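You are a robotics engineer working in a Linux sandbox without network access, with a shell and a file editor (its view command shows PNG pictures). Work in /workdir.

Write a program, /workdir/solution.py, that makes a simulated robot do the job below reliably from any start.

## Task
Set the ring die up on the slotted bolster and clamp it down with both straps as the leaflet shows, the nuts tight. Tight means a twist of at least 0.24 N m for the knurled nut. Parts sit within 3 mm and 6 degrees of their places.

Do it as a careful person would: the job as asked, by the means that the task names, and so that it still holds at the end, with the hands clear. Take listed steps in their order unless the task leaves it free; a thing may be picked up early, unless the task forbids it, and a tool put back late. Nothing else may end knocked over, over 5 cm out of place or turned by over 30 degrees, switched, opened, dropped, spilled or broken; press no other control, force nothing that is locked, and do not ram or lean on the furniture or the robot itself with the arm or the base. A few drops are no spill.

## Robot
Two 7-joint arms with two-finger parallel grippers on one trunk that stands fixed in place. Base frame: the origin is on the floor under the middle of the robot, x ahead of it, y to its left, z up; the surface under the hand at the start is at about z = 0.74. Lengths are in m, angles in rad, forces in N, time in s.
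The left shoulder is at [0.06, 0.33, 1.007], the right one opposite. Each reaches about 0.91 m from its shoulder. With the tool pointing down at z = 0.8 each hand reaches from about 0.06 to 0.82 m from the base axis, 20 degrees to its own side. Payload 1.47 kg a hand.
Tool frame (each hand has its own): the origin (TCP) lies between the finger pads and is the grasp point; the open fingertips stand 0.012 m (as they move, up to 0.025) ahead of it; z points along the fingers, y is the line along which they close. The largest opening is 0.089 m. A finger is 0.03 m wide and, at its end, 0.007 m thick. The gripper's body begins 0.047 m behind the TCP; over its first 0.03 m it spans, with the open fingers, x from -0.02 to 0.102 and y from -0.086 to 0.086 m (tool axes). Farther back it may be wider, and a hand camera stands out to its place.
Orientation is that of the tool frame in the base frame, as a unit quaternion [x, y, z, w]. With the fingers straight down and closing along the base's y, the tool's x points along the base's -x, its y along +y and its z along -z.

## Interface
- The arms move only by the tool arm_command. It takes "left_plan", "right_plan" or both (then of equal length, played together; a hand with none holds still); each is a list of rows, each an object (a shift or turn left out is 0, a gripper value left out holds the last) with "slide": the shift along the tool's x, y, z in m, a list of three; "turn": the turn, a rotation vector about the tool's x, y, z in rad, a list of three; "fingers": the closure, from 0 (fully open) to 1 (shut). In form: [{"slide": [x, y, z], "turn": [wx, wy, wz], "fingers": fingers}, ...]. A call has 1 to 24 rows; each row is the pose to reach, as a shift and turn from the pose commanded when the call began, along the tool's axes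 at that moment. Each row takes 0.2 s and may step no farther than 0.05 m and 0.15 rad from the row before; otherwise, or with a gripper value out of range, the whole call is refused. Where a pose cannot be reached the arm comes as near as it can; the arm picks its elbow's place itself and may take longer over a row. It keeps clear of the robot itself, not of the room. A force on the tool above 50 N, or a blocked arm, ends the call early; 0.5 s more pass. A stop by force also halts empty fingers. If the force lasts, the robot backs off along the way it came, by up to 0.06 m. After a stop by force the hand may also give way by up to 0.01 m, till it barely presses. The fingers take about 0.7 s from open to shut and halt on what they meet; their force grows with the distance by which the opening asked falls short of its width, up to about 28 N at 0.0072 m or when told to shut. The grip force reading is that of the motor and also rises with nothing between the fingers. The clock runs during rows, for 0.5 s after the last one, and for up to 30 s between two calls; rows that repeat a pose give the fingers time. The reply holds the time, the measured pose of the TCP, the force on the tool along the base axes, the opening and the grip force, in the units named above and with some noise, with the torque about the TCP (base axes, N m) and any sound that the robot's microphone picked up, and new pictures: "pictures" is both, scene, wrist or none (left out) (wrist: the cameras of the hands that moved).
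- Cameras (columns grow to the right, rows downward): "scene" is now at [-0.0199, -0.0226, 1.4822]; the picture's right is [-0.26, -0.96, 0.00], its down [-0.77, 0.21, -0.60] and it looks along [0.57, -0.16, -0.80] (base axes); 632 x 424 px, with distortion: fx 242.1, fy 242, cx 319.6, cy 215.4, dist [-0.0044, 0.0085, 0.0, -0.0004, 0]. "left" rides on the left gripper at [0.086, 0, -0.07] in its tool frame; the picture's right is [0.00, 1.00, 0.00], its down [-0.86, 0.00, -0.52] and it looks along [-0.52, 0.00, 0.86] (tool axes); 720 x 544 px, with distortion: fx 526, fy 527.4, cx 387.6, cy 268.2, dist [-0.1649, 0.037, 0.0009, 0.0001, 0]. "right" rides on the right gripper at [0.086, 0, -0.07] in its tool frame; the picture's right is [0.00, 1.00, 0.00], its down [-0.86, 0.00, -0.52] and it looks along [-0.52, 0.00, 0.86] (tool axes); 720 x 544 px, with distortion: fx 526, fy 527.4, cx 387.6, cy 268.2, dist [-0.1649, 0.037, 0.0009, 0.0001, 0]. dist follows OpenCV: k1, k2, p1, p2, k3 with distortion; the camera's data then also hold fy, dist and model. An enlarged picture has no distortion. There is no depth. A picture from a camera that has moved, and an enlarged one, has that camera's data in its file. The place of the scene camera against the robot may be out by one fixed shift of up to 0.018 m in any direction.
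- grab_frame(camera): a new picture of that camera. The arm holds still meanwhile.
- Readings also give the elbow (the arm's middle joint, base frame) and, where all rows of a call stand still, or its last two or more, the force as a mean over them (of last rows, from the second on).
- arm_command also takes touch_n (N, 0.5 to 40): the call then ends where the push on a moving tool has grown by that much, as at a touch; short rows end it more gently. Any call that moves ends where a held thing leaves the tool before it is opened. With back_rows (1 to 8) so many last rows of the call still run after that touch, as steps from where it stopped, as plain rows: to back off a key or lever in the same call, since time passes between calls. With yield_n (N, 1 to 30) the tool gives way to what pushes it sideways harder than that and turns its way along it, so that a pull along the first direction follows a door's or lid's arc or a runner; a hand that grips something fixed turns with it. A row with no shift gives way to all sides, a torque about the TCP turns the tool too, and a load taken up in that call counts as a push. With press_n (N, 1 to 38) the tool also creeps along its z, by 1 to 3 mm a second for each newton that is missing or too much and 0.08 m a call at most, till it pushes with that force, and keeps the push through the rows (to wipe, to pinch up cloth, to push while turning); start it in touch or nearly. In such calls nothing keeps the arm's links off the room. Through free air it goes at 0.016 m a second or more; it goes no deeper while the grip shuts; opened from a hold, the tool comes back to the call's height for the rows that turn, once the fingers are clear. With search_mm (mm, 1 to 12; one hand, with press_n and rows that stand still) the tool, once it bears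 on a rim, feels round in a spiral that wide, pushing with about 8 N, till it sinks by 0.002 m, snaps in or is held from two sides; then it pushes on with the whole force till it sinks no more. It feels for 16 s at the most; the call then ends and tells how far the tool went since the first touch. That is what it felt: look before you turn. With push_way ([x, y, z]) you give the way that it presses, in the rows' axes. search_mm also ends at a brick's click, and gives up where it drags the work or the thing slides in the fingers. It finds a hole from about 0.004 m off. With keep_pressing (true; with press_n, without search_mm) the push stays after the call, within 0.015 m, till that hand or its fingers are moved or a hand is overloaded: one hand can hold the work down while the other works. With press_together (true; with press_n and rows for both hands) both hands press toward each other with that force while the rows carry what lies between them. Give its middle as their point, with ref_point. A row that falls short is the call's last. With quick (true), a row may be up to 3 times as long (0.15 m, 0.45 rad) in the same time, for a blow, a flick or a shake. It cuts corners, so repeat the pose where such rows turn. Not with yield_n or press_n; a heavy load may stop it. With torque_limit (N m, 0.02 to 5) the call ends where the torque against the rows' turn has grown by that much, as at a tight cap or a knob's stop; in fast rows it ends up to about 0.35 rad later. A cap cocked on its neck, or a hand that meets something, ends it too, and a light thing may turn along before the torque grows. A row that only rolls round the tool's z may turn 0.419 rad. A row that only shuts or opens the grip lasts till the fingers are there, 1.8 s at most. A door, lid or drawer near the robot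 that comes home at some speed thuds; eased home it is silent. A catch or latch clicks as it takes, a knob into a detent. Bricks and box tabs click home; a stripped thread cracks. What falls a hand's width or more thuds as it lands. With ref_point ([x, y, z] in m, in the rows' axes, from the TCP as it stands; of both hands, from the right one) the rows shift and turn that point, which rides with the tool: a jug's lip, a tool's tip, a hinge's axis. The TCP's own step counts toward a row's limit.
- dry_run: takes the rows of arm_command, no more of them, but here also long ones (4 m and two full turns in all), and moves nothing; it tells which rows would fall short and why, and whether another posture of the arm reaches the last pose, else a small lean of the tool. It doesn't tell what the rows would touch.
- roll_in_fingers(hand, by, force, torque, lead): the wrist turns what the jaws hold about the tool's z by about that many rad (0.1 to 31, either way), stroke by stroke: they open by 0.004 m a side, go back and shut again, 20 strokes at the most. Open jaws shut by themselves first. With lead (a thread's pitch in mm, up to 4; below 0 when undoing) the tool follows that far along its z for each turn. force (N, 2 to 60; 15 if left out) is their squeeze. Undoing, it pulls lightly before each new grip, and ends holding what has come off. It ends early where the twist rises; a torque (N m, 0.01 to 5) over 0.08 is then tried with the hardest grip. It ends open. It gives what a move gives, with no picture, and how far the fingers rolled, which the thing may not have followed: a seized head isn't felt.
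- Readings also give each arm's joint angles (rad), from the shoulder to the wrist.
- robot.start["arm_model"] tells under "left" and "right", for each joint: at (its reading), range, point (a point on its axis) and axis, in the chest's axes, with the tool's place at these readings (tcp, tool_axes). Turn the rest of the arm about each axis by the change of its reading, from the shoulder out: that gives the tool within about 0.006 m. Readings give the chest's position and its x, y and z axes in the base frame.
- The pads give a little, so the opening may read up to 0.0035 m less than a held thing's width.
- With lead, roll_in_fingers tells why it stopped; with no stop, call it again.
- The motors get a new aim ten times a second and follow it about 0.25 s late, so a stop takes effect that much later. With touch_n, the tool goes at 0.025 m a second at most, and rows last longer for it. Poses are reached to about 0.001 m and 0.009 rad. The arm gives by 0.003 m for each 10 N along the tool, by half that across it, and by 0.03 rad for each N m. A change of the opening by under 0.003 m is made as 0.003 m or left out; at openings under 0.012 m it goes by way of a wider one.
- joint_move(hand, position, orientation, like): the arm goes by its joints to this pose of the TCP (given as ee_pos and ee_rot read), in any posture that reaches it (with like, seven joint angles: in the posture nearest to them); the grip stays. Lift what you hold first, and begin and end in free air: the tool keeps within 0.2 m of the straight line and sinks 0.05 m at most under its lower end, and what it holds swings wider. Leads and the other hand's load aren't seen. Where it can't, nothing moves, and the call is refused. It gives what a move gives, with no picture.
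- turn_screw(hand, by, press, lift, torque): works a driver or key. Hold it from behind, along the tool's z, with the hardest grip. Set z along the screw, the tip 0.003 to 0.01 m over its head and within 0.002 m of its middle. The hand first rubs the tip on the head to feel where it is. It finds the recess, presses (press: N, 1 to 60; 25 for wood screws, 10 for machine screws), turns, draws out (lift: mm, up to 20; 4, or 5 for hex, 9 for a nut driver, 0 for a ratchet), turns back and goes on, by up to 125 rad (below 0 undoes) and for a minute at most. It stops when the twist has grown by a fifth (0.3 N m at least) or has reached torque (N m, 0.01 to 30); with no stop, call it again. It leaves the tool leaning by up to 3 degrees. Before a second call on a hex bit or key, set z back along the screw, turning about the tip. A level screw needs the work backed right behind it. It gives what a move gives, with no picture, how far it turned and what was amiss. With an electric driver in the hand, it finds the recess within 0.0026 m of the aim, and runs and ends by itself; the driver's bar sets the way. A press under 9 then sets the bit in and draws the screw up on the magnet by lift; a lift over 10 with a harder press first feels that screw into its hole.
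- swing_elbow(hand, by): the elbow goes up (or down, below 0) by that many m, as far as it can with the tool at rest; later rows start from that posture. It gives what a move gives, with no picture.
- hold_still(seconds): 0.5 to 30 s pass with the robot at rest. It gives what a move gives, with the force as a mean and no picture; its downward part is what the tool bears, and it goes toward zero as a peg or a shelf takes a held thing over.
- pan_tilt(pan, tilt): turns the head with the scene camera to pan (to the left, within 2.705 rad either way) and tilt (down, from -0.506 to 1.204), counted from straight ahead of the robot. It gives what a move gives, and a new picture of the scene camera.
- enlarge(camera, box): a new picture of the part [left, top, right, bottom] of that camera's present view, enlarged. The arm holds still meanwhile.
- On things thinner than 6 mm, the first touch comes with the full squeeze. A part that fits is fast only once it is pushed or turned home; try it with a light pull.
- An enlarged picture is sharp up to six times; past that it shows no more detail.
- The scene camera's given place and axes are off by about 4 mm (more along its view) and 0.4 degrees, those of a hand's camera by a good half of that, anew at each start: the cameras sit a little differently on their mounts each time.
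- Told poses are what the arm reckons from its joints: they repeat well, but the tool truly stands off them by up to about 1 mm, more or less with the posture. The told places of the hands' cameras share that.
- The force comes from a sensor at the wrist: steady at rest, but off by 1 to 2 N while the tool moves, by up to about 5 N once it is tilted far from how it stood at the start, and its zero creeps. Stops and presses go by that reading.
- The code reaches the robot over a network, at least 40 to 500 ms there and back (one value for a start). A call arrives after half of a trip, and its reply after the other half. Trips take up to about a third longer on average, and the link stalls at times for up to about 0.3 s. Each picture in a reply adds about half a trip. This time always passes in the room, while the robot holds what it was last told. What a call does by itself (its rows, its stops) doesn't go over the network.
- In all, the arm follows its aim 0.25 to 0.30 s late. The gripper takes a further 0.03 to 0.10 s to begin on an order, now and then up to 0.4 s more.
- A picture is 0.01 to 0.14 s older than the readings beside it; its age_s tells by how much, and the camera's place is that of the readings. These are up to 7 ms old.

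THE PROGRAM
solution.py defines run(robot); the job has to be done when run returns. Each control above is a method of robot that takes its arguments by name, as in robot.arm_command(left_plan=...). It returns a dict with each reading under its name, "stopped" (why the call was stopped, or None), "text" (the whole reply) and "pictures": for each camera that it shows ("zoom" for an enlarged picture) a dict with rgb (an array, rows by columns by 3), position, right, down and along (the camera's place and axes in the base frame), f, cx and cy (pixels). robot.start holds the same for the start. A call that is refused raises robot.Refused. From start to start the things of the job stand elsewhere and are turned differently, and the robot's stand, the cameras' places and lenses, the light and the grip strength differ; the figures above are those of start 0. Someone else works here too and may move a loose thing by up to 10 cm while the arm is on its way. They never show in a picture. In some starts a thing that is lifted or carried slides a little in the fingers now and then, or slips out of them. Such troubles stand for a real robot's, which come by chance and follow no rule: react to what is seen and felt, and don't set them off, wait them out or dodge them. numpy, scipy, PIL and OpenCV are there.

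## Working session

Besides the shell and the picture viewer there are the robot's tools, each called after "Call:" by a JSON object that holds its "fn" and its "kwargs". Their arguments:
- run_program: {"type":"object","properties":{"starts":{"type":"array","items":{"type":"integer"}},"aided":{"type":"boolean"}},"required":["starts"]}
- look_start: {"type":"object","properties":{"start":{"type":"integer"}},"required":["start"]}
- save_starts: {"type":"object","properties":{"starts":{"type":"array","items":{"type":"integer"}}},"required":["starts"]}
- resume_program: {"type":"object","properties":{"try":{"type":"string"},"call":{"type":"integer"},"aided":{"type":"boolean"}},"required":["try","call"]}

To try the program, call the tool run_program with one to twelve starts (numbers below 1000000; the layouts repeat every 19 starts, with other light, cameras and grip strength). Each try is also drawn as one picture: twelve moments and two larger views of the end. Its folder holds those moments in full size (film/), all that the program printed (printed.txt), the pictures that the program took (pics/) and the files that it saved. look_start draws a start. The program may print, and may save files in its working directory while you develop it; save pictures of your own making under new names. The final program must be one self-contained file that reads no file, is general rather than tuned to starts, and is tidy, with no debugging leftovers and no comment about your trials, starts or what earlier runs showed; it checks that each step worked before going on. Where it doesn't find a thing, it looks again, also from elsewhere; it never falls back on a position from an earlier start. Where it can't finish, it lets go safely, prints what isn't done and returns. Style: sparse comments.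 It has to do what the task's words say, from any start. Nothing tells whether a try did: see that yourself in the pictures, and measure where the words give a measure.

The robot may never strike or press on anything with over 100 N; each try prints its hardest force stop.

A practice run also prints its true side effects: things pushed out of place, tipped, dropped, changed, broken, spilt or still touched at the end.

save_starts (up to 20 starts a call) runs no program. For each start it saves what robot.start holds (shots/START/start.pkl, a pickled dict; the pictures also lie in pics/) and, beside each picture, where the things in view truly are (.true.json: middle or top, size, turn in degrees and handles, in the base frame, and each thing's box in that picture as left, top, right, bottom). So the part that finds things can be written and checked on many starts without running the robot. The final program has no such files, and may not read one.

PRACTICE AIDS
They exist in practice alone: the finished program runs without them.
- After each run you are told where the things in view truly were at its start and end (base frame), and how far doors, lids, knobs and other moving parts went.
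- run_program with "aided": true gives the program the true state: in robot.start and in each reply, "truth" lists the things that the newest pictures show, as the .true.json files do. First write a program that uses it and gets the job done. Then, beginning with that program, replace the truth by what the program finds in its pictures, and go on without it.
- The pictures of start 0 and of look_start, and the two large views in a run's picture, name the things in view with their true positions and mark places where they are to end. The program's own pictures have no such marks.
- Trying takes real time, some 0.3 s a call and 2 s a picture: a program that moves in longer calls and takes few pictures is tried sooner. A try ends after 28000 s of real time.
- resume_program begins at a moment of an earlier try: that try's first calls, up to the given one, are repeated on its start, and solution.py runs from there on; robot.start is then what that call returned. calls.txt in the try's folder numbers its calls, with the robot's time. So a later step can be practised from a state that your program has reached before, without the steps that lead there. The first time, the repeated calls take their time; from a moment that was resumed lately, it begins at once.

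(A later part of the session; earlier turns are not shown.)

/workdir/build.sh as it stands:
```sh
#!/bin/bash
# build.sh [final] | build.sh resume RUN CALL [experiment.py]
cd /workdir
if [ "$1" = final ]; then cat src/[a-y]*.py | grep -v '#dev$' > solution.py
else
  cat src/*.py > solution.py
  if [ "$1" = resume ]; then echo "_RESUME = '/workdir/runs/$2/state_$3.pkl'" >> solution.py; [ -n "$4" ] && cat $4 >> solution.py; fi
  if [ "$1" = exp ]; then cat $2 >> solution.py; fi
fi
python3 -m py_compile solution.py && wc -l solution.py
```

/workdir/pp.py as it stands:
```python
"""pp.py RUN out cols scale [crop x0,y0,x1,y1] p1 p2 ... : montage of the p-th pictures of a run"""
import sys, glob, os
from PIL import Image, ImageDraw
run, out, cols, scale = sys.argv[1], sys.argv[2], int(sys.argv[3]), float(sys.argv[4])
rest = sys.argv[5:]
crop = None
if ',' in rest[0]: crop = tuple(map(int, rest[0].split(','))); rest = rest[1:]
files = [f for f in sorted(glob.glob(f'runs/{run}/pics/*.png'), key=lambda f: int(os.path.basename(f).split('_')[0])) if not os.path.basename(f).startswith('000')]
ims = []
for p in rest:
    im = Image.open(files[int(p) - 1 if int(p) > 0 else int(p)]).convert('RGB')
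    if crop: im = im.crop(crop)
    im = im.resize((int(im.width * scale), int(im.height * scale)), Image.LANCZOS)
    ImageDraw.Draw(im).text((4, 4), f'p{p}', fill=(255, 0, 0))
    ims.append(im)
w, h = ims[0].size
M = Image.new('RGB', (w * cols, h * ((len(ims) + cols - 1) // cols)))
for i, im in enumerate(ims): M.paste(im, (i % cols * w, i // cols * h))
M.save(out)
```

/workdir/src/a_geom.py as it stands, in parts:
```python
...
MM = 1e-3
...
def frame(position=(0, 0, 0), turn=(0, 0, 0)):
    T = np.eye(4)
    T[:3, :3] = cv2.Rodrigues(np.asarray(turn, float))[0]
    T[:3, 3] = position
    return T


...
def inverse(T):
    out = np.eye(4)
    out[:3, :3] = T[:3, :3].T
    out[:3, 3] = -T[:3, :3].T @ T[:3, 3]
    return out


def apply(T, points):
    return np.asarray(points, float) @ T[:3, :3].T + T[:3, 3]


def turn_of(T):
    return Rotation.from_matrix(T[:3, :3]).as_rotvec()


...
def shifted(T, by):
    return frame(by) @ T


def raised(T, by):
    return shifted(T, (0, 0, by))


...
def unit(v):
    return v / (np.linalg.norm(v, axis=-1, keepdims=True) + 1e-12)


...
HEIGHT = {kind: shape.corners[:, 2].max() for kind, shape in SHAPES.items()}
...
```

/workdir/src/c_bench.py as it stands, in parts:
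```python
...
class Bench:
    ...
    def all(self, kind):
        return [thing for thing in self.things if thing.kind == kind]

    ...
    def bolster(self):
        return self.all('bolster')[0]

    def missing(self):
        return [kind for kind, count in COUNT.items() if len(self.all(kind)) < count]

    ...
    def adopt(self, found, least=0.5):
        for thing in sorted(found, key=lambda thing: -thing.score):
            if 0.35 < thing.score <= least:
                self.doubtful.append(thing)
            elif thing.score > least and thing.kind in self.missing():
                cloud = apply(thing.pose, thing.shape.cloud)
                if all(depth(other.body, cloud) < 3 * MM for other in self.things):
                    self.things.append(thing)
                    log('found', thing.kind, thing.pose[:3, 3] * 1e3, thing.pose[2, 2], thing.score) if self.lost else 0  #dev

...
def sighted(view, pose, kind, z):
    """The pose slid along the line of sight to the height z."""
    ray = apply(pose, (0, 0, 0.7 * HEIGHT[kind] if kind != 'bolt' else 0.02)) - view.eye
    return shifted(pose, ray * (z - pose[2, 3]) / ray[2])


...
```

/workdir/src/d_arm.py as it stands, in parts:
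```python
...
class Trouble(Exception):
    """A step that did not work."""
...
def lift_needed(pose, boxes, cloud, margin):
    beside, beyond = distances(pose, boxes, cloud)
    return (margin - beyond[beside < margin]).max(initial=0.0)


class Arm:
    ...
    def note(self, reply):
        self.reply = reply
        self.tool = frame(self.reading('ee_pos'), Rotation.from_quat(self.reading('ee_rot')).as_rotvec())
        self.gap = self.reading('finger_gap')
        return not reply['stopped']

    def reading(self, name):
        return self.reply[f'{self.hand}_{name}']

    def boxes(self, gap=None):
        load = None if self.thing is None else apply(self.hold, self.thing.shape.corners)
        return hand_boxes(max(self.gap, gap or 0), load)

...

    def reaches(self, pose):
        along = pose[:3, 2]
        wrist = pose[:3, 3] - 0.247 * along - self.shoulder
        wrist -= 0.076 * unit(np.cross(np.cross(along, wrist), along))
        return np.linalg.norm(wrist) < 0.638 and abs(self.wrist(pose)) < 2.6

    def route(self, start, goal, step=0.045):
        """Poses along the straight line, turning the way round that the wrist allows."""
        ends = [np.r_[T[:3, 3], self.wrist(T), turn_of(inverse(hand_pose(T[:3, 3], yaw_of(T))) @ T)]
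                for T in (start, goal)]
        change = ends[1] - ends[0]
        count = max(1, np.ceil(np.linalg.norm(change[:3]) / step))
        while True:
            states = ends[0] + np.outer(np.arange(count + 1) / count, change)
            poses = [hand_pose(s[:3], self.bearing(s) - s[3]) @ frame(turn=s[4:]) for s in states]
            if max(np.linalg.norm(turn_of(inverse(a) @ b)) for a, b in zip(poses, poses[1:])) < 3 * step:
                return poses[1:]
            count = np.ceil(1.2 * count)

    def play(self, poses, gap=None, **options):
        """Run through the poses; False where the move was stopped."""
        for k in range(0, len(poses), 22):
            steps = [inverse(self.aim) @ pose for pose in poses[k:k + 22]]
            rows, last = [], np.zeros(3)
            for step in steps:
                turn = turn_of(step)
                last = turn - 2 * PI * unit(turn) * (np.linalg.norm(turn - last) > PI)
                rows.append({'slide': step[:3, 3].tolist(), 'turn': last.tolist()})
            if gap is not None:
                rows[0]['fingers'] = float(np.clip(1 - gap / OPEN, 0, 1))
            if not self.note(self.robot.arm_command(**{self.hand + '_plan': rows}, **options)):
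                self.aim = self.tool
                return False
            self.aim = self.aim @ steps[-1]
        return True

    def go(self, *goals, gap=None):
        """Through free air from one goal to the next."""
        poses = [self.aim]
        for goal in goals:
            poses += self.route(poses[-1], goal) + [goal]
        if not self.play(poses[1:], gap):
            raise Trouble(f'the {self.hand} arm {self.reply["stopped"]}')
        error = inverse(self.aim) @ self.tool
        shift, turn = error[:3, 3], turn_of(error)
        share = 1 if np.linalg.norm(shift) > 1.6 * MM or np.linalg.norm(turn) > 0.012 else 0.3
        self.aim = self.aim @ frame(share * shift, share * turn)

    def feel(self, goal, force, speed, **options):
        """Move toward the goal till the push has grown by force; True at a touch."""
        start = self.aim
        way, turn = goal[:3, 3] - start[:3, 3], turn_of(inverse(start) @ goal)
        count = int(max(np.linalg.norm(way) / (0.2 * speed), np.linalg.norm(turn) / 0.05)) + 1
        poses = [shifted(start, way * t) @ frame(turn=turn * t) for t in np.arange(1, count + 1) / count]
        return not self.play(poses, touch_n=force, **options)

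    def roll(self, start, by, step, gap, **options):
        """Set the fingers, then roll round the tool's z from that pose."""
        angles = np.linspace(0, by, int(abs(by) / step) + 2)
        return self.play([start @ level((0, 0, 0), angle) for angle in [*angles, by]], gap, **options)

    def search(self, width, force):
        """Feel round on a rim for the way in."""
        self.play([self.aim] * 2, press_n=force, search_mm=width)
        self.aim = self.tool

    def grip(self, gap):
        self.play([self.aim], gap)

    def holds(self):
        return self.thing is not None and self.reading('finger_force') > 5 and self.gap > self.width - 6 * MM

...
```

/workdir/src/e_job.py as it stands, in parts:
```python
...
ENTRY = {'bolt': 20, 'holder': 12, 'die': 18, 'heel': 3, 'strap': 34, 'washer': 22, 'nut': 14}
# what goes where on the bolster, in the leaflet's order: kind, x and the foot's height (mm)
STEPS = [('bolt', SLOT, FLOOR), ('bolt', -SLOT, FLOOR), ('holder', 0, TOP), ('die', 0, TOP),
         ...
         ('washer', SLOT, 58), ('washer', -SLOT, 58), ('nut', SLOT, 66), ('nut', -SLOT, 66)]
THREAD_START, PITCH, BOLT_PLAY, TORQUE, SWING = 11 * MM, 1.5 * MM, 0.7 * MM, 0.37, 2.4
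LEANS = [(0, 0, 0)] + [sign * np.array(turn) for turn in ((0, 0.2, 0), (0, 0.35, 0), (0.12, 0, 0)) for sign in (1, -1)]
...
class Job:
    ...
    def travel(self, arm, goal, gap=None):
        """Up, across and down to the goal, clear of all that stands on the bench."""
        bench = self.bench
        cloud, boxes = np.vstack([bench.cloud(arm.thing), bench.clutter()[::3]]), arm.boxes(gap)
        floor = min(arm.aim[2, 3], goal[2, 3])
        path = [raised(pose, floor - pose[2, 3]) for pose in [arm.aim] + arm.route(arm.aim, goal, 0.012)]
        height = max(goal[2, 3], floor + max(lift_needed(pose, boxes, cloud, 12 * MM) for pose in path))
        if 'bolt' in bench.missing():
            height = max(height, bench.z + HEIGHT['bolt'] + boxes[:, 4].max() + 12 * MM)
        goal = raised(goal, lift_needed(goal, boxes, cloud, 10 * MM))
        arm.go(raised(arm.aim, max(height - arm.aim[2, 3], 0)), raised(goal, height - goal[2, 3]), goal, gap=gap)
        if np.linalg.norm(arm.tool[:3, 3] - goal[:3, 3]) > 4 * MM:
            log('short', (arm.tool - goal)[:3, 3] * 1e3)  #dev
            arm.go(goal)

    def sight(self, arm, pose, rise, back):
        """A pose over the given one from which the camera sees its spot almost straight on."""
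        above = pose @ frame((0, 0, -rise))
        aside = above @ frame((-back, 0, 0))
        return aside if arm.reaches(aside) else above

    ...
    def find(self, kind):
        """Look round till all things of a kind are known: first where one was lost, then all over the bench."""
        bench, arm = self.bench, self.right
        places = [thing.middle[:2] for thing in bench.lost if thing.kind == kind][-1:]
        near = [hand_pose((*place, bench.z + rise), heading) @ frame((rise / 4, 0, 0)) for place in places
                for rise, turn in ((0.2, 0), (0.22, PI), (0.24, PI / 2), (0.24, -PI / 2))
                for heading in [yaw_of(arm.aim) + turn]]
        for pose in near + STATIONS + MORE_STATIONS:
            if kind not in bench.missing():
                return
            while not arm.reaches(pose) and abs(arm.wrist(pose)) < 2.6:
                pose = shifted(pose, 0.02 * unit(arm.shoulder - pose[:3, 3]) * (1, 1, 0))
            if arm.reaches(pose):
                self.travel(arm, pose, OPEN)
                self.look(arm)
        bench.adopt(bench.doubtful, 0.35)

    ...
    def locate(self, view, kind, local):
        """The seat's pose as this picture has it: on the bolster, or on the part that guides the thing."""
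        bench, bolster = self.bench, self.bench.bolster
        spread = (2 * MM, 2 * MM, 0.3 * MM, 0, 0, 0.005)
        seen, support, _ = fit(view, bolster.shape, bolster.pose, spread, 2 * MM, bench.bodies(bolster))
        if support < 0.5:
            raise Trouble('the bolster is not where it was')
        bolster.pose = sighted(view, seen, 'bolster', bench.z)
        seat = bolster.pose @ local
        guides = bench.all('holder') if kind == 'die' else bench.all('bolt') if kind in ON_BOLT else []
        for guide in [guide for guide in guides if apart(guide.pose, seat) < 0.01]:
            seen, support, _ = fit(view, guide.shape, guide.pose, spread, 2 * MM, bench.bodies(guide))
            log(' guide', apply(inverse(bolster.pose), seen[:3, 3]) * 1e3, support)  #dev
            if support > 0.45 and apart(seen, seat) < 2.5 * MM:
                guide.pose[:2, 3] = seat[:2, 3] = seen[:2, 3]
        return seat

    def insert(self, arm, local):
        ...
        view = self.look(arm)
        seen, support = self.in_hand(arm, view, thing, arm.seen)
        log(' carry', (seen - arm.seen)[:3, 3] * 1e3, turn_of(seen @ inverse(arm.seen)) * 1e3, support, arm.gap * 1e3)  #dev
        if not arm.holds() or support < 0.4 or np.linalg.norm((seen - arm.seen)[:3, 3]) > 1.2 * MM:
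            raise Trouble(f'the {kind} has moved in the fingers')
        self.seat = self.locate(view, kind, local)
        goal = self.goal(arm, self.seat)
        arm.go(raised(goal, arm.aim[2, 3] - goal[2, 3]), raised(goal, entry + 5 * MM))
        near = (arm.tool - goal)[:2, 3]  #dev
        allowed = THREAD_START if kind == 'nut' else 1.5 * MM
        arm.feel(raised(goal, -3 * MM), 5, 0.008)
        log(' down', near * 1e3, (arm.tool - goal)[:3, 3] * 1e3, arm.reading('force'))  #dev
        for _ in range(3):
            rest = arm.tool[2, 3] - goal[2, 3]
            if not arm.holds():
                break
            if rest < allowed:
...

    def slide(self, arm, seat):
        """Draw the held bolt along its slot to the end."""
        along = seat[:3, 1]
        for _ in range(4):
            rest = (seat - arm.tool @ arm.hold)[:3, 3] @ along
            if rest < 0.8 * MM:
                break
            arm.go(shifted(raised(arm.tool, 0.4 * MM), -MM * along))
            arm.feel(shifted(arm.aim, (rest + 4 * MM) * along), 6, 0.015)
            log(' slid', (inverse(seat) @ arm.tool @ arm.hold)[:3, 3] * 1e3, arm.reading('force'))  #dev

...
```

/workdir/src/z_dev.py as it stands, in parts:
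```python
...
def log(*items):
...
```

```bash
cd /workdir
python3 - <<'EOF'
p='src/c_bench.py'
s=open(p).read()
s=s.replace("""                cloud = apply(thing.pose, thing.shape.cloud)
                if all(""","""                cloud = np.vstack([apply(thing.pose, thing.shape.cloud), apply(thing.pose, thing.shape.blocks[0][0].mean(0))])
                if all(""")
open(p,'w').write(s)

p='src/d_arm.py'
s=open(p).read()
a=s.index("    def reaches(self"); b=s.index("    def route(")
s=s[:a]+'''    def spare(self, pose):
        """How much farther the arm could stretch."""
        along = pose[:3, 2]
        wrist = pose[:3, 3] - 0.247 * along - self.shoulder
        wrist -= 0.076 * unit(np.cross(np.cross(along, wrist), along))
        return 0.638 - np.linalg.norm(wrist)

    def reaches(self, pose):
        return self.spare(pose) > 0 and abs(self.wrist(pose)) < 2.6

    def within(self, pose):
        """The pose, drawn toward the shoulder as far as need be."""
        while self.spare(pose) < 0:
            pose = shifted(pose, 2 * MM * unit((self.shoulder - pose[:3, 3]) * (1, 1, 0)))
        return pose

'''+s[b:]
s=s.replace("""            if not self.note(self.robot.arm_command(**{self.hand + '_plan': rows}, **options)):
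                self.aim = self.tool
                return False
            self.aim = self.aim @ steps[-1]
""","""            arrived = self.note(self.robot.arm_command(**{self.hand + '_plan': rows}, **options))
            self.aim = self.aim @ steps[-1]
            if not arrived or np.linalg.norm((self.tool - self.aim)[:3, 3]) > 0.012:
                self.aim = self.tool
                return False
""")
s=s.replace("""            raise Trouble(f'the {self.hand} arm {self.reply["stopped"]}')""","""            raise Trouble(f'the {self.hand} arm {self.reply["stopped"] or "fell short"}')""")
a=s.index("    def feel(self"); b=s.index("    def roll(")
s=s[:a]+'''    def feel(self, goal, force, speed, first=()):
        """Move (by way of the first poses) toward the goal till the push has grown by force; True at a touch."""
        start = [self.aim, *first][-1]
        way, turn = goal[:3, 3] - start[:3, 3], turn_of(inverse(start) @ goal)
        count = int(max(np.linalg.norm(way) / (0.2 * speed), np.linalg.norm(turn) / 0.05)) + 1
        poses = [shifted(start, way * t) @ frame(turn=turn * t) for t in np.arange(1, count + 1) / count]
        return not self.play([*first, *poses], touch_n=force)

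'''+s[b:]
a=s.index("    def search(self"); b=s.index("    def grip(")
s=s[:a]+s[b:]
open(p,'w').write(s)

p='src/e_job.py'
s=open(p).read()
a=s.index("        floor = min(arm.aim[2, 3]"); b=s.index("    def sight(")
s=s[:a]+'''        floor = min(arm.aim[2, 3], goal[2, 3])
        path = [raised(pose, floor - pose[2, 3]) for pose in [arm.aim] + arm.route(arm.aim, goal, 0.012)]
        height = floor + max(lift_needed(pose, boxes, cloud, 12 * MM) for pose in path)
        if 'bolt' in bench.missing():
            height = max(height, bench.z + HEIGHT['bolt'] + boxes[:, 4].max() + 12 * MM)
        height = max(height, min(arm.aim[2, 3] + 0.03, goal[2, 3]))
        goal = raised(goal, lift_needed(goal, boxes, cloud, 10 * MM))
        ends = [raised(pose, max(height - pose[2, 3], 0)) for pose in (arm.aim, goal)]
        arm.go(*(arm.within(pose) for pose in (*ends, goal)), gap=gap)

'''+s[b:]
s=s.replace("""            while not arm.reaches(pose) and abs(arm.wrist(pose)) < 2.6:
                pose = shifted(pose, 0.02 * unit(arm.shoulder - pose[:3, 3]) * (1, 1, 0))
            if arm.reaches(pose):""","""            if arm.reaches(arm.within(pose)):""")
s=s.replace("""            log(' guide', apply(inverse(bolster.pose), seen[:3, 3]) * 1e3, support)  #dev
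""","""            seen = sighted(view, seen, guide.kind, guide.pose[2, 3])
            log(' guide', apply(inverse(bolster.pose), seen[:3, 3]) * 1e3, support)  #dev
""")
a=s.index("        near = (arm.tool - goal)"); b=s.index("    def slide(self")
s=s[:a]+'''        self.lower(arm, goal, entry, SHORT[kind] * MM)

    def lower(self, arm, goal, entry, allowed):
        """Down to the goal; where the thing lands on the rim, try the likeliest spot that is still untried."""
        spots = np.mgrid[-24:25, -24:25].reshape(2, -1).T * 0.1 * MM
        odds = np.exp(-0.5 * (np.linalg.norm(spots, axis=1) / (0.8 * MM)) ** 2)
        aim, lag, first = goal, np.zeros(2), []
        for _ in range(16):
            arm.feel(raised(aim, -3 * MM), 4.5, 0.008, first)
            if (arm.tool - goal)[2, 3] < entry - 5 * MM and (arm.tool - goal)[2, 3] > allowed:
                log(' rub', (arm.tool - goal)[:3, 3] * 1e3, arm.reading('force'))  #dev
                arm.feel(raised(aim, -3 * MM), 9, 0.008)
            *tried, rest = (arm.tool - goal)[:3, 3]
            log(' down', (arm.tool - goal)[:3, 3] * 1e3, (inverse(goal) @ arm.tool)[:2, 3] * 1e3, (aim - goal)[:2, 3] * 1e3, arm.reading('force'), arm.gap * 1e3)  #dev
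            if rest < allowed and arm.holds():
                return
            if not arm.holds() or (rest < entry - 5 * MM):
                break
            odds *= 1 - 0.9 * np.exp(-(np.linalg.norm(spots - tried, axis=1) / (0.45 * MM)) ** 4)
            lag += 0.5 * ((arm.tool - aim)[:2, 3] - lag)
            aim = shifted(goal, (*spots[odds.argmax()] - lag, 0))
            first = [raised(arm.aim, 3 * MM)] + [raised(aim, rest + up * MM) for up in (4, 4, 2.5, 1, 0, -1, -2, -3)]
        raise Trouble(f'the {arm.thing.kind} did not go in')

'''+s[b:]
s=s.replace("""# what goes where""","""SHORT = {'bolt': 1.5, 'holder': 2, 'die': 1.5, 'heel': 1.5, 'strap': 3, 'washer': 3.5, 'nut': 10.5}
# what goes where""")
s=s.replace("THREAD_START, PITCH, BOLT_PLAY, TORQUE, SWING = 11 * MM, 1.5 * MM,","PITCH, BOLT_PLAY, TORQUE, SWING = 1.5 * MM,")
open(p,'w').write(s)
EOF
./build.sh
```

```text
1401 solution.py
```

Call:
{"fn": "run_program", "kwargs": {"starts": [2,6,7,8,9,10,11,12,13,14,15,18]}}

```text
start 2: the program ran to its end; ended at 823 s after 347 calls; force stops 0; side effects: cl nut1 is still touched; picture: runs/020_start2/film.png
truly, at the start (base frame, m): die holder middle [0.391, -0.093, 0.749], turned -65.0 degrees; ring die middle [0.524, -0.398, 0.754], turned -71.0 degrees; tee bolt middle [0.639, 0.223, 0.776], turned -92.0 degrees; heel block middle [0.507, 0.156, 0.75], turned -2.0 degrees; clamp strap middle [0.72, -0.052, 0.746], turned -94.0 degrees; thick washer middle [0.41, -0.185, 0.744], turned -79.0 degrees; tee bolt middle [0.378, -0.38, 0.776], turned -111.0 degrees; heel block middle [0.685, -0.188, 0.75], turned 155.0 degrees; clamp strap middle [0.595, -0.314, 0.746], turned -49.0 degrees; thick washer middle [0.487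, -0.001, 0.744], turned 173.0 degrees; knurled nut middle [0.447, 0.187, 0.749], turned -43.0 degrees; knurled nut middle [0.456, -0.308, 0.749], turned 90.0 degrees; slotted bolster middle [0.589, -0.11, 0.76], turned -90.0 degrees; clip carton middle [0.468, 0.27, 0.749], turned 0.0 degrees; tag carton middle [0.578, 0.27, 0.749], turned 0.0 degrees; brown mailer right inner wall middle [0.511, 0.341, 0.741], turned to 0.0 degrees (shut 90.0, open 0.0)
truly, at the end (base frame, m): die holder middle [0.598, -0.109, 0.777], turned -90.0 degrees; ring die middle [0.599, -0.11, 0.782], turned -76.0 degrees; tee bolt middle [0.598, -0.038, 0.784], turned 177.0 degrees; heel block middle [0.598, -0.216, 0.775], turned -90.0 degrees; clamp strap middle [0.598, -0.038, 0.792], turned -90.0 degrees; thick washer middle [0.597, -0.182, 0.802], turned -8.0 degrees; tee bolt middle [0.597, -0.182, 0.785], turned -93.0 degrees; heel block middle [0.599, -0.003, 0.775], turned 90.0 degrees; clamp strap middle [0.598, -0.182, 0.792], turned -90.0 degrees; thick washer middle [0.598, -0.038, 0.802], turned -171.0 degrees; knurled nut middle [0.597, -0.182, 0.815], turned -77.0 degrees; knurled nut middle [0.599, -0.038, 0.816], turned 96.0 degrees; slotted bolster middle [0.589, -0.11, 0.76], turned -90.0 degrees; leaflet middle [0.855, -0.091, 0.873], turned -91.0 degrees; tag carton middle [0.578, 0.27, 0.749], turned 0.0 degrees; clip carton middle [0.468, 0.27, 0.749], turned 0.0 degrees
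truly, parts that move: brown mailer right inner wall turns from 90 (shut) to 0 (open) degrees: 0 at the start, 0 to 0 on the way, 0 at the end; brown mailer front wall turns from 90 (shut) to 0 (open) degrees: 0 at the start, 0 to 0 on the way, 0 at the end; brown mailer right front ear turns from 90 (shut) to 0 (open) degrees: -0 at the start, -0 to -0 on the way, -0 at the end; brown mailer left front ear turns from 90 (shut) to 0 (open) degrees: -0 at the start, -0 to -0 on the way, -0 at the end; brown mailer right wall top turns from 90 (shut) to 0 (open) degrees: 0 at the start, 0 to 0 on the way, 0 at the end; brown mailer right back ear turns from 90 (shut) to 0 (open) degrees: 0 at the start, 0 to 0 on the way, 0 at the end; brown mailer right lid wing turns from 90 (shut) to 0 (open) degrees: 0 at the start, 0 to 0 on the way, 0 at the end; brown mailer right outer wall turns from 90 (shut) to 0 (open) degrees: -0 at the start, -0 to -0 on the way, -0 at the end
File "solution.py", line 44, in turn_of
    return Rotation.from_matrix(T[:3, :3]).as_rotvec()
           ~~~~~~~~~~~~~~~~~~~~^^^^^^^^^^^
  File "scipy/spatial/transform/_rotation.pyx", line 1143, in scipy.spatial.transform._rotation.Rotation.from_matrix
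ValueError: Non-positive determinant (left-handed or null coordinate frame) in rotation matrix 0: [[ 0. -0.  0.]
 [-0.  0. -0.]
 [ 0. -0.  0.]].

start 6: the program ran to its end; ended at 640 s after 275 calls; force stops 0; side effects: none; picture: runs/020_start6/film.png
truly, at the start (base frame, m): die holder middle [0.403, -0.177, 0.749], turned -95.0 degrees; ring die middle [0.585, -0.438, 0.754], turned 36.0 degrees; tee bolt middle [0.431, 0.04, 0.776], turned -147.0 degrees; heel block middle [0.731, 0.104, 0.75], turned -151.0 degrees; clamp strap middle [0.715, -0.261, 0.746], turned 65.0 degrees; thick washer middle [0.535, 0.105, 0.744], turned 130.0 degrees; tee bolt middle [0.481, -0.202, 0.776], turned -98.0 degrees; heel block middle [0.682, -0.402, 0.75], turned 79.0 degrees; clamp strap middle [0.641, -0.52, 0.746], turned 169.0 degrees; thick washer middle [0.515, -0.484, 0.744], turned -65.0 degrees; knurled nut middle [0.453, -0.063, 0.749], turned 129.0 degrees; knurled nut middle [0.428, -0.45, 0.749], turned -53.0 degrees; slotted bolster middle [0.589, -0.21, 0.76], turned -90.0 degrees; clip carton middle [0.468, 0.17, 0.749], turned 0.0 degrees; tag carton middle [0.578, 0.17, 0.749], turned 0.0 degrees; brown mailer right inner wall middle [0.512, 0.241, 0.741], turned to 0.0 degrees (shut 90.0, open 0.0)
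truly, at the end (base frame, m): die holder middle [0.598, -0.21, 0.777], turned -90.0 degrees; heel block middle [0.598, -0.103, 0.775], turned -90.0 degrees; clamp strap middle [0.597, -0.282, 0.792], turned 90.0 degrees; thick washer middle [0.597, -0.282, 0.802], turned 76.0 degrees; heel block middle [0.598, -0.316, 0.775], turned 90.0 degrees; clamp strap middle [0.598, -0.139, 0.792], turned -90.0 degrees; knurled nut middle [0.598, -0.138, 0.815], turned 119.0 degrees; brown mailer front wall middle [0.421, 0.44, 0.741], turned to 0.0 degrees (shut 90.0, open 0.0); brown mailer left front ear middle [0.422, 0.561, 0.741], turned to -0.0 degrees (shut 90.0, open 0.0); brown mailer right front ear middle [0.422, 0.319, 0.741], turned to -0.0 degrees (shut 90.0, open 0.0); slotted bolster middle [0.589, -0.21, 0.76], turned -90.0 degrees; brown mailer middle [0.512, 0.44, 0.741], turned -90.0 degrees; brown mailer left outer wall middle [0.512, 0.57, 0.741], turned to -0.0 degrees (shut 90.0, open 0.0); brown mailer left inner wall middle [0.512, 0.639, 0.741], turned to 0.0 degrees (shut 90.0, open 0.0)
truly, parts that move: brown mailer right inner wall turns from 90 (shut) to 0 (open) degrees: 0 at the start, 0 to 0 on the way, 0 at the end; brown mailer front wall turns from 90 (shut) to 0 (open) degrees: 0 at the start, 0 to 0 on the way, 0 at the end; brown mailer left front ear turns from 90 (shut) to 0 (open) degrees: -0 at the start, -0 to -0 on the way, -0 at the end; brown mailer right front ear turns from 90 (shut) to 0 (open) degrees: -0 at the start, -0 to -0 on the way, -0 at the end; brown mailer left outer wall turns from 90 (shut) to 0 (open) degrees: -0 at the start, -0 to -0 on the way, -0 at the end; brown mailer left wall top turns from 90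 (shut) to 0 (open) degrees: 0 at the start, 0 to 0 on the way, 0 at the end; brown mailer left inner wall turns from 90 (shut) to 0 (open) degrees: 0 at the start, 0 to 0 on the way, 0 at the end; brown mailer right wall top turns from 90 (shut) to 0 (open) degrees: 0 at the start, 0 to 0 on the way, 0 at the end
275 p59 DONE

start 7: the program ran to its end; ended at 724 s after 306 calls; force stops 0; side effects: none; picture: runs/020_start7/film.png
truly, at the start (base frame, m): die holder middle [0.312, -0.298, 0.749], turned -104.0 degrees; ring die middle [0.344, 0.019, 0.754], turned 57.0 degrees; tee bolt middle [0.273, -0.142, 0.776], turned -30.0 degrees; heel block middle [0.243, 0.022, 0.75], turned 172.0 degrees; clamp strap middle [0.317, 0.135, 0.746], turned 86.0 degrees; thick washer middle [0.348, -0.112, 0.744], turned -76.0 degrees; tee bolt middle [0.299, -0.057, 0.776], turned 120.0 degrees; heel block middle [0.375, -0.379, 0.75], turned 101.0 degrees; clamp strap middle [0.509, -0.446, 0.746], turned -15.0 degrees; thick washer middle [0.448, -0.379, 0.744], turned 71.0 degrees; knurled nut middle [0.387, 0.129, 0.749], turned -42.0 degrees; knurled nut middle [0.513, -0.328, 0.749], turned -20.0 degrees; slotted bolster middle [0.439, -0.16, 0.76], turned -90.0 degrees; leaflet middle [0.699, -0.289, 0.873], turned -85.0 degrees; tag carton middle [0.428, 0.22, 0.749], turned 0.0 degrees; clip carton middle [0.318, 0.22, 0.749], turned 0.0 degrees
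truly, at the end (base frame, m): die holder middle [0.448, -0.16, 0.777], turned -90.0 degrees; ring die middle [0.448, -0.16, 0.782], turned 27.0 degrees; heel block middle [0.448, -0.053, 0.775], turned 90.0 degrees; clamp strap middle [0.448, -0.087, 0.792], turned 90.0 degrees; heel block middle [0.449, -0.266, 0.775], turned 90.0 degrees; clamp strap middle [0.449, -0.231, 0.792], turned 89.0 degrees; knurled nut middle [0.449, -0.231, 0.815], turned -140.0 degrees; knurled nut middle [0.448, -0.088, 0.815], turned -66.0 degrees; brown mailer front wall middle [0.271, 0.49, 0.741], turned to 0.0 degrees (shut 90.0, open 0.0); brown mailer middle [0.361, 0.49, 0.741], turned -90.0 degrees; brown mailer left front ear middle [0.272, 0.611, 0.741], turned to -0.0 degrees (shut 90.0, open 0.0); brown mailer right front ear middle [0.272, 0.369, 0.741], turned to -0.0 degrees (shut 90.0, open 0.0); brown mailer left outer wall middle [0.361, 0.62, 0.741], turned to -0.0 degrees (shut 90.0, open 0.0); brown mailer right outer wall middle [0.361, 0.36, 0.741], turned to -0.0 degrees (shut 90.0, open 0.0); brown mailer left wall top middle [0.361, 0.655, 0.741], turned to 0.0 degrees (shut 90.0, open 0.0); brown mailer back wall middle [0.452, 0.49, 0.741], turned to -0.0 degrees (shut 90.0, open 0.0)
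truly, parts that move: brown mailer front wall turns from 90 (shut) to 0 (open) degrees: 0 at the start, 0 to 0 on the way, 0 at the end; brown mailer left front ear turns from 90 (shut) to 0 (open) degrees: -0 at the start, -0 to -0 on the way, -0 at the end; brown mailer right front ear turns from 90 (shut) to 0 (open) degrees: -0 at the start, -0 to -0 on the way, -0 at the end; brown mailer right inner wall turns from 90 (shut) to 0 (open) degrees: 0 at the start, 0 to 0 on the way, 0 at the end; brown mailer right wall top turns from 90 (shut) to 0 (open) degrees: 0 at the start, 0 to 0 on the way, 0 at the end; brown mailer left outer wall turns from 90 (shut) to 0 (open) degrees: -0 at the start, -0 to -0 on the way, -0 at the end; brown mailer right outer wall turns from 90 (shut) to 0 (open) degrees: -0 at the start, -0 to -0 on the way, -0 at the end; brown mailer left wall top turns from 90 (shut) to 0 (open) degrees: 0 at the start, 0 to 0 on the way, 0 at the end
306 p64 DONE

start 8: the program ran to its end; ended at 619 s after 268 calls; force stops 0; side effects: none; picture: runs/020_start8/film.png
truly, at the start (base frame, m): die holder middle [0.475, -0.188, 0.749], turned -180.0 degrees; ring die middle [0.561, -0.329, 0.754], turned 61.0 degrees; tee bolt middle [0.677, -0.202, 0.776], turned -115.0 degrees; heel block middle [0.688, -0.036, 0.75], turned -179.0 degrees; clamp strap middle [0.426, -0.068, 0.746], turned -10.0 degrees; thick washer middle [0.413, 0.019, 0.744], turned 75.0 degrees; tee bolt middle [0.585, -0.381, 0.776], turned 174.0 degrees; heel block middle [0.696, -0.151, 0.75], turned -60.0 degrees; clamp strap middle [0.43, -0.338, 0.746], turned 116.0 degrees; thick washer middle [0.647, -0.328, 0.744], turned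 126.0 degrees; knurled nut middle [0.588, 0.101, 0.749], turned 148.0 degrees; knurled nut middle [0.554, -0.466, 0.749], turned -52.0 degrees; clip carton middle [0.468, 0.22, 0.749], turned 0.0 degrees; slotted bolster middle [0.589, -0.16, 0.76], turned -90.0 degrees; tag carton middle [0.578, 0.22, 0.749], turned 0.0 degrees; brown mailer right inner wall middle [0.512, 0.291, 0.741], turned to 0.0 degrees (shut 90.0, open 0.0)
truly, at the end (base frame, m): die holder middle [0.598, -0.16, 0.777], turned 90.0 degrees; ring die middle [0.599, -0.16, 0.782], turned 142.0 degrees; tee bolt middle [0.598, -0.088, 0.785], turned -93.0 degrees; heel block middle [0.598, -0.266, 0.775], turned 90.0 degrees; clamp strap middle [0.598, -0.089, 0.792], turned -90.0 degrees; thick washer middle [0.597, -0.232, 0.802], turned 98.0 degrees; tee bolt middle [0.597, -0.232, 0.785], turned 177.0 degrees; heel block middle [0.598, -0.054, 0.775], turned -90.0 degrees; clamp strap middle [0.597, -0.232, 0.792], turned 90.0 degrees; thick washer middle [0.598, -0.089, 0.802], turned 143.0 degrees; knurled nut middle [0.597, -0.232, 0.815], turned 110.0 degrees; knurled nut middle [0.598, -0.088, 0.815], turned -11.0 degrees; brown mailer front wall middle [0.421, 0.49, 0.741], turned to 0.0 degrees (shut 90.0, open 0.0); brown mailer left front ear middle [0.422, 0.611, 0.741], turned to -0.0 degrees (shut 90.0, open 0.0); brown mailer right front ear middle [0.422, 0.369, 0.741], turned to -0.0 degrees (shut 90.0, open 0.0); brown mailer middle [0.512, 0.49, 0.741], turned -90.0 degrees
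truly, parts that move: brown mailer right inner wall turns from 90 (shut) to 0 (open) degrees: 0 at the start, 0 to 0 on the way, 0 at the end; brown mailer front wall turns from 90 (shut) to 0 (open) degrees: 0 at the start, 0 to 0 on the way, 0 at the end; brown mailer left front ear turns from 90 (shut) to 0 (open) degrees: -0 at the start, -0 to -0 on the way, -0 at the end; brown mailer right front ear turns from 90 (shut) to 0 (open) degrees: -0 at the start, -0 to -0 on the way, -0 at the end; brown mailer right wall top turns from 90 (shut) to 0 (open) degrees: 0 at the start, 0 to 0 on the way, 0 at the end
268 p56 DONE

start 9: the program ran to its end; ended at 824 s after 356 calls; force stops 0; side effects: none; picture: runs/020_start9/film.png
truly, at the start (base frame, m): die holder middle [0.431, 0.074, 0.749], turned 29.0 degrees; ring die middle [0.686, 0.02, 0.754], turned 134.0 degrees; tee bolt middle [0.476, -0.044, 0.776], turned -71.0 degrees; heel block middle [0.708, 0.15, 0.75], turned 68.0 degrees; clamp strap middle [0.444, -0.13, 0.746], turned -157.0 degrees; thick washer middle [0.678, -0.071, 0.744], turned -111.0 degrees; tee bolt middle [0.535, -0.322, 0.776], turned 98.0 degrees; heel block middle [0.47, -0.456, 0.75], turned 103.0 degrees; clamp strap middle [0.605, -0.377, 0.746], turned -51.0 degrees; thick washer middle [0.427, -0.348, 0.744], turned -174.0 degrees; knurled nut middle [0.643, 0.142, 0.749], turned -178.0 degrees; knurled nut middle [0.48, -0.208, 0.749], turned 45.0 degrees; clip carton middle [0.468, 0.27, 0.749], turned 0.0 degrees; tag carton middle [0.578, 0.27, 0.749], turned 0.0 degrees; brown mailer right inner wall middle [0.512, 0.341, 0.741], turned to 0.0 degrees (shut 90.0, open 0.0); slotted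 bolster middle [0.589, -0.11, 0.76], turned -90.0 degrees
truly, at the end (base frame, m): die holder middle [0.598, -0.11, 0.777], turned 90.0 degrees; ring die middle [0.598, -0.11, 0.782], turned 108.0 degrees; heel block middle [0.599, -0.003, 0.775], turned 90.0 degrees; thick washer middle [0.598, -0.038, 0.802], turned -113.0 degrees; tee bolt middle [0.598, -0.038, 0.785], turned 88.0 degrees; clamp strap middle [0.598, -0.037, 0.792], turned -90.0 degrees; knurled nut middle [0.598, -0.038, 0.815], turned 150.0 degrees; brown mailer front wall middle [0.421, 0.54, 0.741], turned to 0.0 degrees (shut 90.0, open 0.0); brown mailer right front ear middle [0.422, 0.419, 0.741], turned to -0.0 degrees (shut 90.0, open 0.0); brown mailer left front ear middle [0.422, 0.661, 0.741], turned to -0.0 degrees (shut 90.0, open 0.0); brown mailer middle [0.512, 0.54, 0.741], turned -90.0 degrees; brown mailer right outer wall middle [0.512, 0.41, 0.741], turned to -0.0 degrees (shut 90.0, open 0.0); brown mailer right wall top middle [0.512, 0.375, 0.741], turned to 0.0 degrees (shut 90.0, open 0.0); brown mailer right inner wall middle [0.512, 0.341, 0.741], turned to 0.0 degrees (shut 90.0, open 0.0)
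truly, parts that move: brown mailer right inner wall turns from 90 (shut) to 0 (open) degrees: 0 at the start, 0 to 0 on the way, 0 at the end; brown mailer front wall turns from 90 (shut) to 0 (open) degrees: 0 at the start, 0 to 0 on the way, 0 at the end; brown mailer right front ear turns from 90 (shut) to 0 (open) degrees: -0 at the start, -0 to -0 on the way, -0 at the end; brown mailer left front ear turns from 90 (shut) to 0 (open) degrees: -0 at the start, -0 to -0 on the way, -0 at the end; brown mailer right wall top turns from 90 (shut) to 0 (open) degrees: 0 at the start, 0 to 0 on the way, 0 at the end; brown mailer right outer wall turns from 90 (shut) to 0 (open) degrees: -0 at the start, -0 to -0 on the way, -0 at the end; brown mailer right lid wing turns from 90 (shut) to 0 (open) degrees: 0 at the start, 0 to 0 on the way, 0 at the end; brown mailer right back ear turns from 90 (shut) to 0 (open) degrees: 0 at the start, 0 to 0 on the way, 0 at the end
356 p84 DONE

start 10: the program ran to its end; ended at 1136 s after 490 calls; force stops 0; side effects: none; picture: runs/020_start10/film.png
truly, at the start (base frame, m): die holder middle [0.354, -0.027, 0.749], turned -137.0 degrees; ring die middle [0.542, -0.348, 0.754], turned 170.0 degrees; tee bolt middle [0.658, 0.184, 0.776], turned 143.0 degrees; heel block middle [0.586, -0.165, 0.75], turned 117.0 degrees; clamp strap middle [0.668, 0.111, 0.746], turned -13.0 degrees; tee bolt middle [0.312, -0.106, 0.776], turned -11.0 degrees; heel block middle [0.463, -0.493, 0.75], turned -177.0 degrees; clamp strap middle [0.322, -0.225, 0.746], turned -66.0 degrees; thick washer middle [0.384, -0.204, 0.744], turned -80.0 degrees; knurled nut middle [0.512, 0.083, 0.749], turned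 -89.0 degrees; knurled nut middle [0.612, -0.423, 0.749], turned 58.0 degrees; slotted bolster middle [0.489, -0.11, 0.76], turned -90.0 degrees; tag carton middle [0.478, 0.27, 0.749], turned 0.0 degrees; clip carton middle [0.368, 0.27, 0.749], turned 0.0 degrees; leaflet middle [0.766, -0.153, 0.873], turned -86.0 degrees; brown mailer right inner wall middle [0.411, 0.341, 0.741], turned to 0.0 degrees (shut 90.0, open 0.0)
truly, at the end (base frame, m): die holder middle [0.498, -0.11, 0.777], turned -90.0 degrees; ring die middle [0.498, -0.11, 0.782], turned -156.0 degrees; tee bolt middle [0.497, -0.038, 0.785], turned 88.0 degrees; heel block middle [0.498, -0.004, 0.775], turned 90.0 degrees; clamp strap middle [0.498, -0.036, 0.792], turned -91.0 degrees; tee bolt middle [0.498, -0.182, 0.784], turned -2.0 degrees; knurled nut middle [0.497, -0.038, 0.815], turned -145.0 degrees; brown mailer front wall middle [0.321, 0.54, 0.741], turned to 0.0 degrees (shut 90.0, open 0.0); brown mailer right front ear middle [0.322, 0.419, 0.741], turned to -0.0 degrees (shut 90.0, open 0.0); brown mailer middle [0.411, 0.54, 0.741], turned -90.0 degrees; brown mailer left front ear middle [0.322, 0.661, 0.741], turned to -0.0 degrees (shut 90.0, open 0.0); brown mailer right inner wall middle [0.411, 0.341, 0.741], turned to 0.0 degrees (shut 90.0, open 0.0); brown mailer left outer wall middle [0.411, 0.67, 0.741], turned to -0.0 degrees (shut 90.0, open 0.0); clip carton middle [0.368, 0.27, 0.749], turned 0.0 degrees; brown mailer left inner wall middle [0.411, 0.739, 0.741], turned to 0.0 degrees (shut 90.0, open 0.0); brown mailer left back ear middle [0.5, 0.661, 0.741], turned to 0.0 degrees (shut 90.0, open 0.0)
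truly, parts that move: brown mailer right inner wall turns from 90 (shut) to 0 (open) degrees: 0 at the start, 0 to 0 on the way, 0 at the end; brown mailer front wall turns from 90 (shut) to 0 (open) degrees: 0 at the start, 0 to 0 on the way, 0 at the end; brown mailer left front ear turns from 90 (shut) to 0 (open) degrees: -0 at the start, -0 to -0 on the way, -0 at the end; brown mailer right outer wall turns from 90 (shut) to 0 (open) degrees: -0 at the start, -0 to -0 on the way, -0 at the end; brown mailer right wall top turns from 90 (shut) to 0 (open) degrees: 0 at the start, 0 to 0 on the way, 0 at the end; brown mailer right front ear turns from 90 (shut) to 0 (open) degrees: -0 at the start, -0 to -0 on the way, -0 at the end; brown mailer right lid wing turns from 90 (shut) to 0 (open) degrees: 0 at the start, 0 to 0 on the way, 0 at the end; brown mailer right back ear turns from 90 (shut) to 0 (open) degrees: 0 at the start, 0 to 0 on the way, 0 at the end
490 p95 DONE

start 11: the program ran to its end; ended at 285 s after 144 calls; force stops 0; side effects: none; picture: runs/020_start11/film.png
truly, at the start (base frame, m): die holder middle [0.442, -0.014, 0.749], turned 76.0 degrees; ring die middle [0.586, -0.325, 0.754], turned -55.0 degrees; tee bolt middle [0.487, -0.101, 0.776], turned 133.0 degrees; heel block middle [0.471, 0.147, 0.75], turned 45.0 degrees; clamp strap middle [0.595, 0.125, 0.746], turned 165.0 degrees; thick washer middle [0.694, -0.036, 0.744], turned -58.0 degrees; tee bolt middle [0.741, -0.173, 0.776], turned -50.0 degrees; heel block middle [0.417, -0.151, 0.75], turned -48.0 degrees; clamp strap middle [0.445, -0.35, 0.746], turned -98.0 degrees; thick washer middle [0.702, -0.255, 0.744], turned -19.0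 degrees; knurled nut middle [0.707, 0.152, 0.749], turned 34.0 degrees; knurled nut middle [0.481, -0.252, 0.749], turned 54.0 degrees; clip carton middle [0.468, 0.27, 0.749], turned 0.0 degrees; tag carton middle [0.578, 0.27, 0.749], turned 0.0 degrees; slotted bolster middle [0.589, -0.11, 0.76], turned -90.0 degrees; brown mailer right inner wall middle [0.511, 0.341, 0.741], turned to 0.0 degrees (shut 90.0, open 0.0)
truly, at the end (base frame, m): die holder middle [0.598, -0.11, 0.777], turned 90.0 degrees; ring die middle [0.599, -0.11, 0.782], turned -67.0 degrees; tee bolt middle [0.599, -0.181, 0.784], turned 90.0 degrees; heel block middle [0.599, -0.216, 0.775], turned 90.0 degrees; clamp strap middle [0.599, -0.037, 0.792], turned 90.0 degrees; thick washer middle [0.599, -0.181, 0.802], turned -82.0 degrees; heel block middle [0.598, -0.003, 0.775], turned -90.0 degrees; clamp strap middle [0.599, -0.182, 0.792], turned -90.0 degrees; thick washer middle [0.702, -0.255, 0.744], turned -19.0 degrees; knurled nut middle [0.707, 0.152, 0.749], turned 34.0 degrees; knurled nut middle [0.481, -0.252, 0.749], turned 54.0 degrees; slotted bolster middle [0.589, -0.11, 0.76], turned -90.0 degrees; leaflet middle [0.897, -0.149, 0.873], turned -86.0 degrees; brown mailer front wall middle [0.421, 0.54, 0.741], turned to 0.0 degrees (shut 90.0, open 0.0); brown mailer right front ear middle [0.422, 0.419, 0.741], turned to -0.0 degrees (shut 90.0, open 0.0); brown mailer left front ear middle [0.422, 0.661, 0.741], turned to -0.0 degrees (shut 90.0, open 0.0)
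truly, parts that move: brown mailer right inner wall turns from 90 (shut) to 0 (open) degrees: 0 at the start, 0 to 0 on the way, 0 at the end; brown mailer front wall turns from 90 (shut) to 0 (open) degrees: 0 at the start, 0 to 0 on the way, 0 at the end; brown mailer right front ear turns from 90 (shut) to 0 (open) degrees: -0 at the start, -0 to -0 on the way, -0 at the end; brown mailer right outer wall turns from 90 (shut) to 0 (open) degrees: -0 at the start, -0 to -0 on the way, -0 at the end; brown mailer left front ear turns from 90 (shut) to 0 (open) degrees: -0 at the start, -0 to -0 on the way, -0 at the end; brown mailer right wall top turns from 90 (shut) to 0 (open) degrees: 0 at the start, 0 to 0 on the way, 0 at the end
Not done: the washer does not sit right

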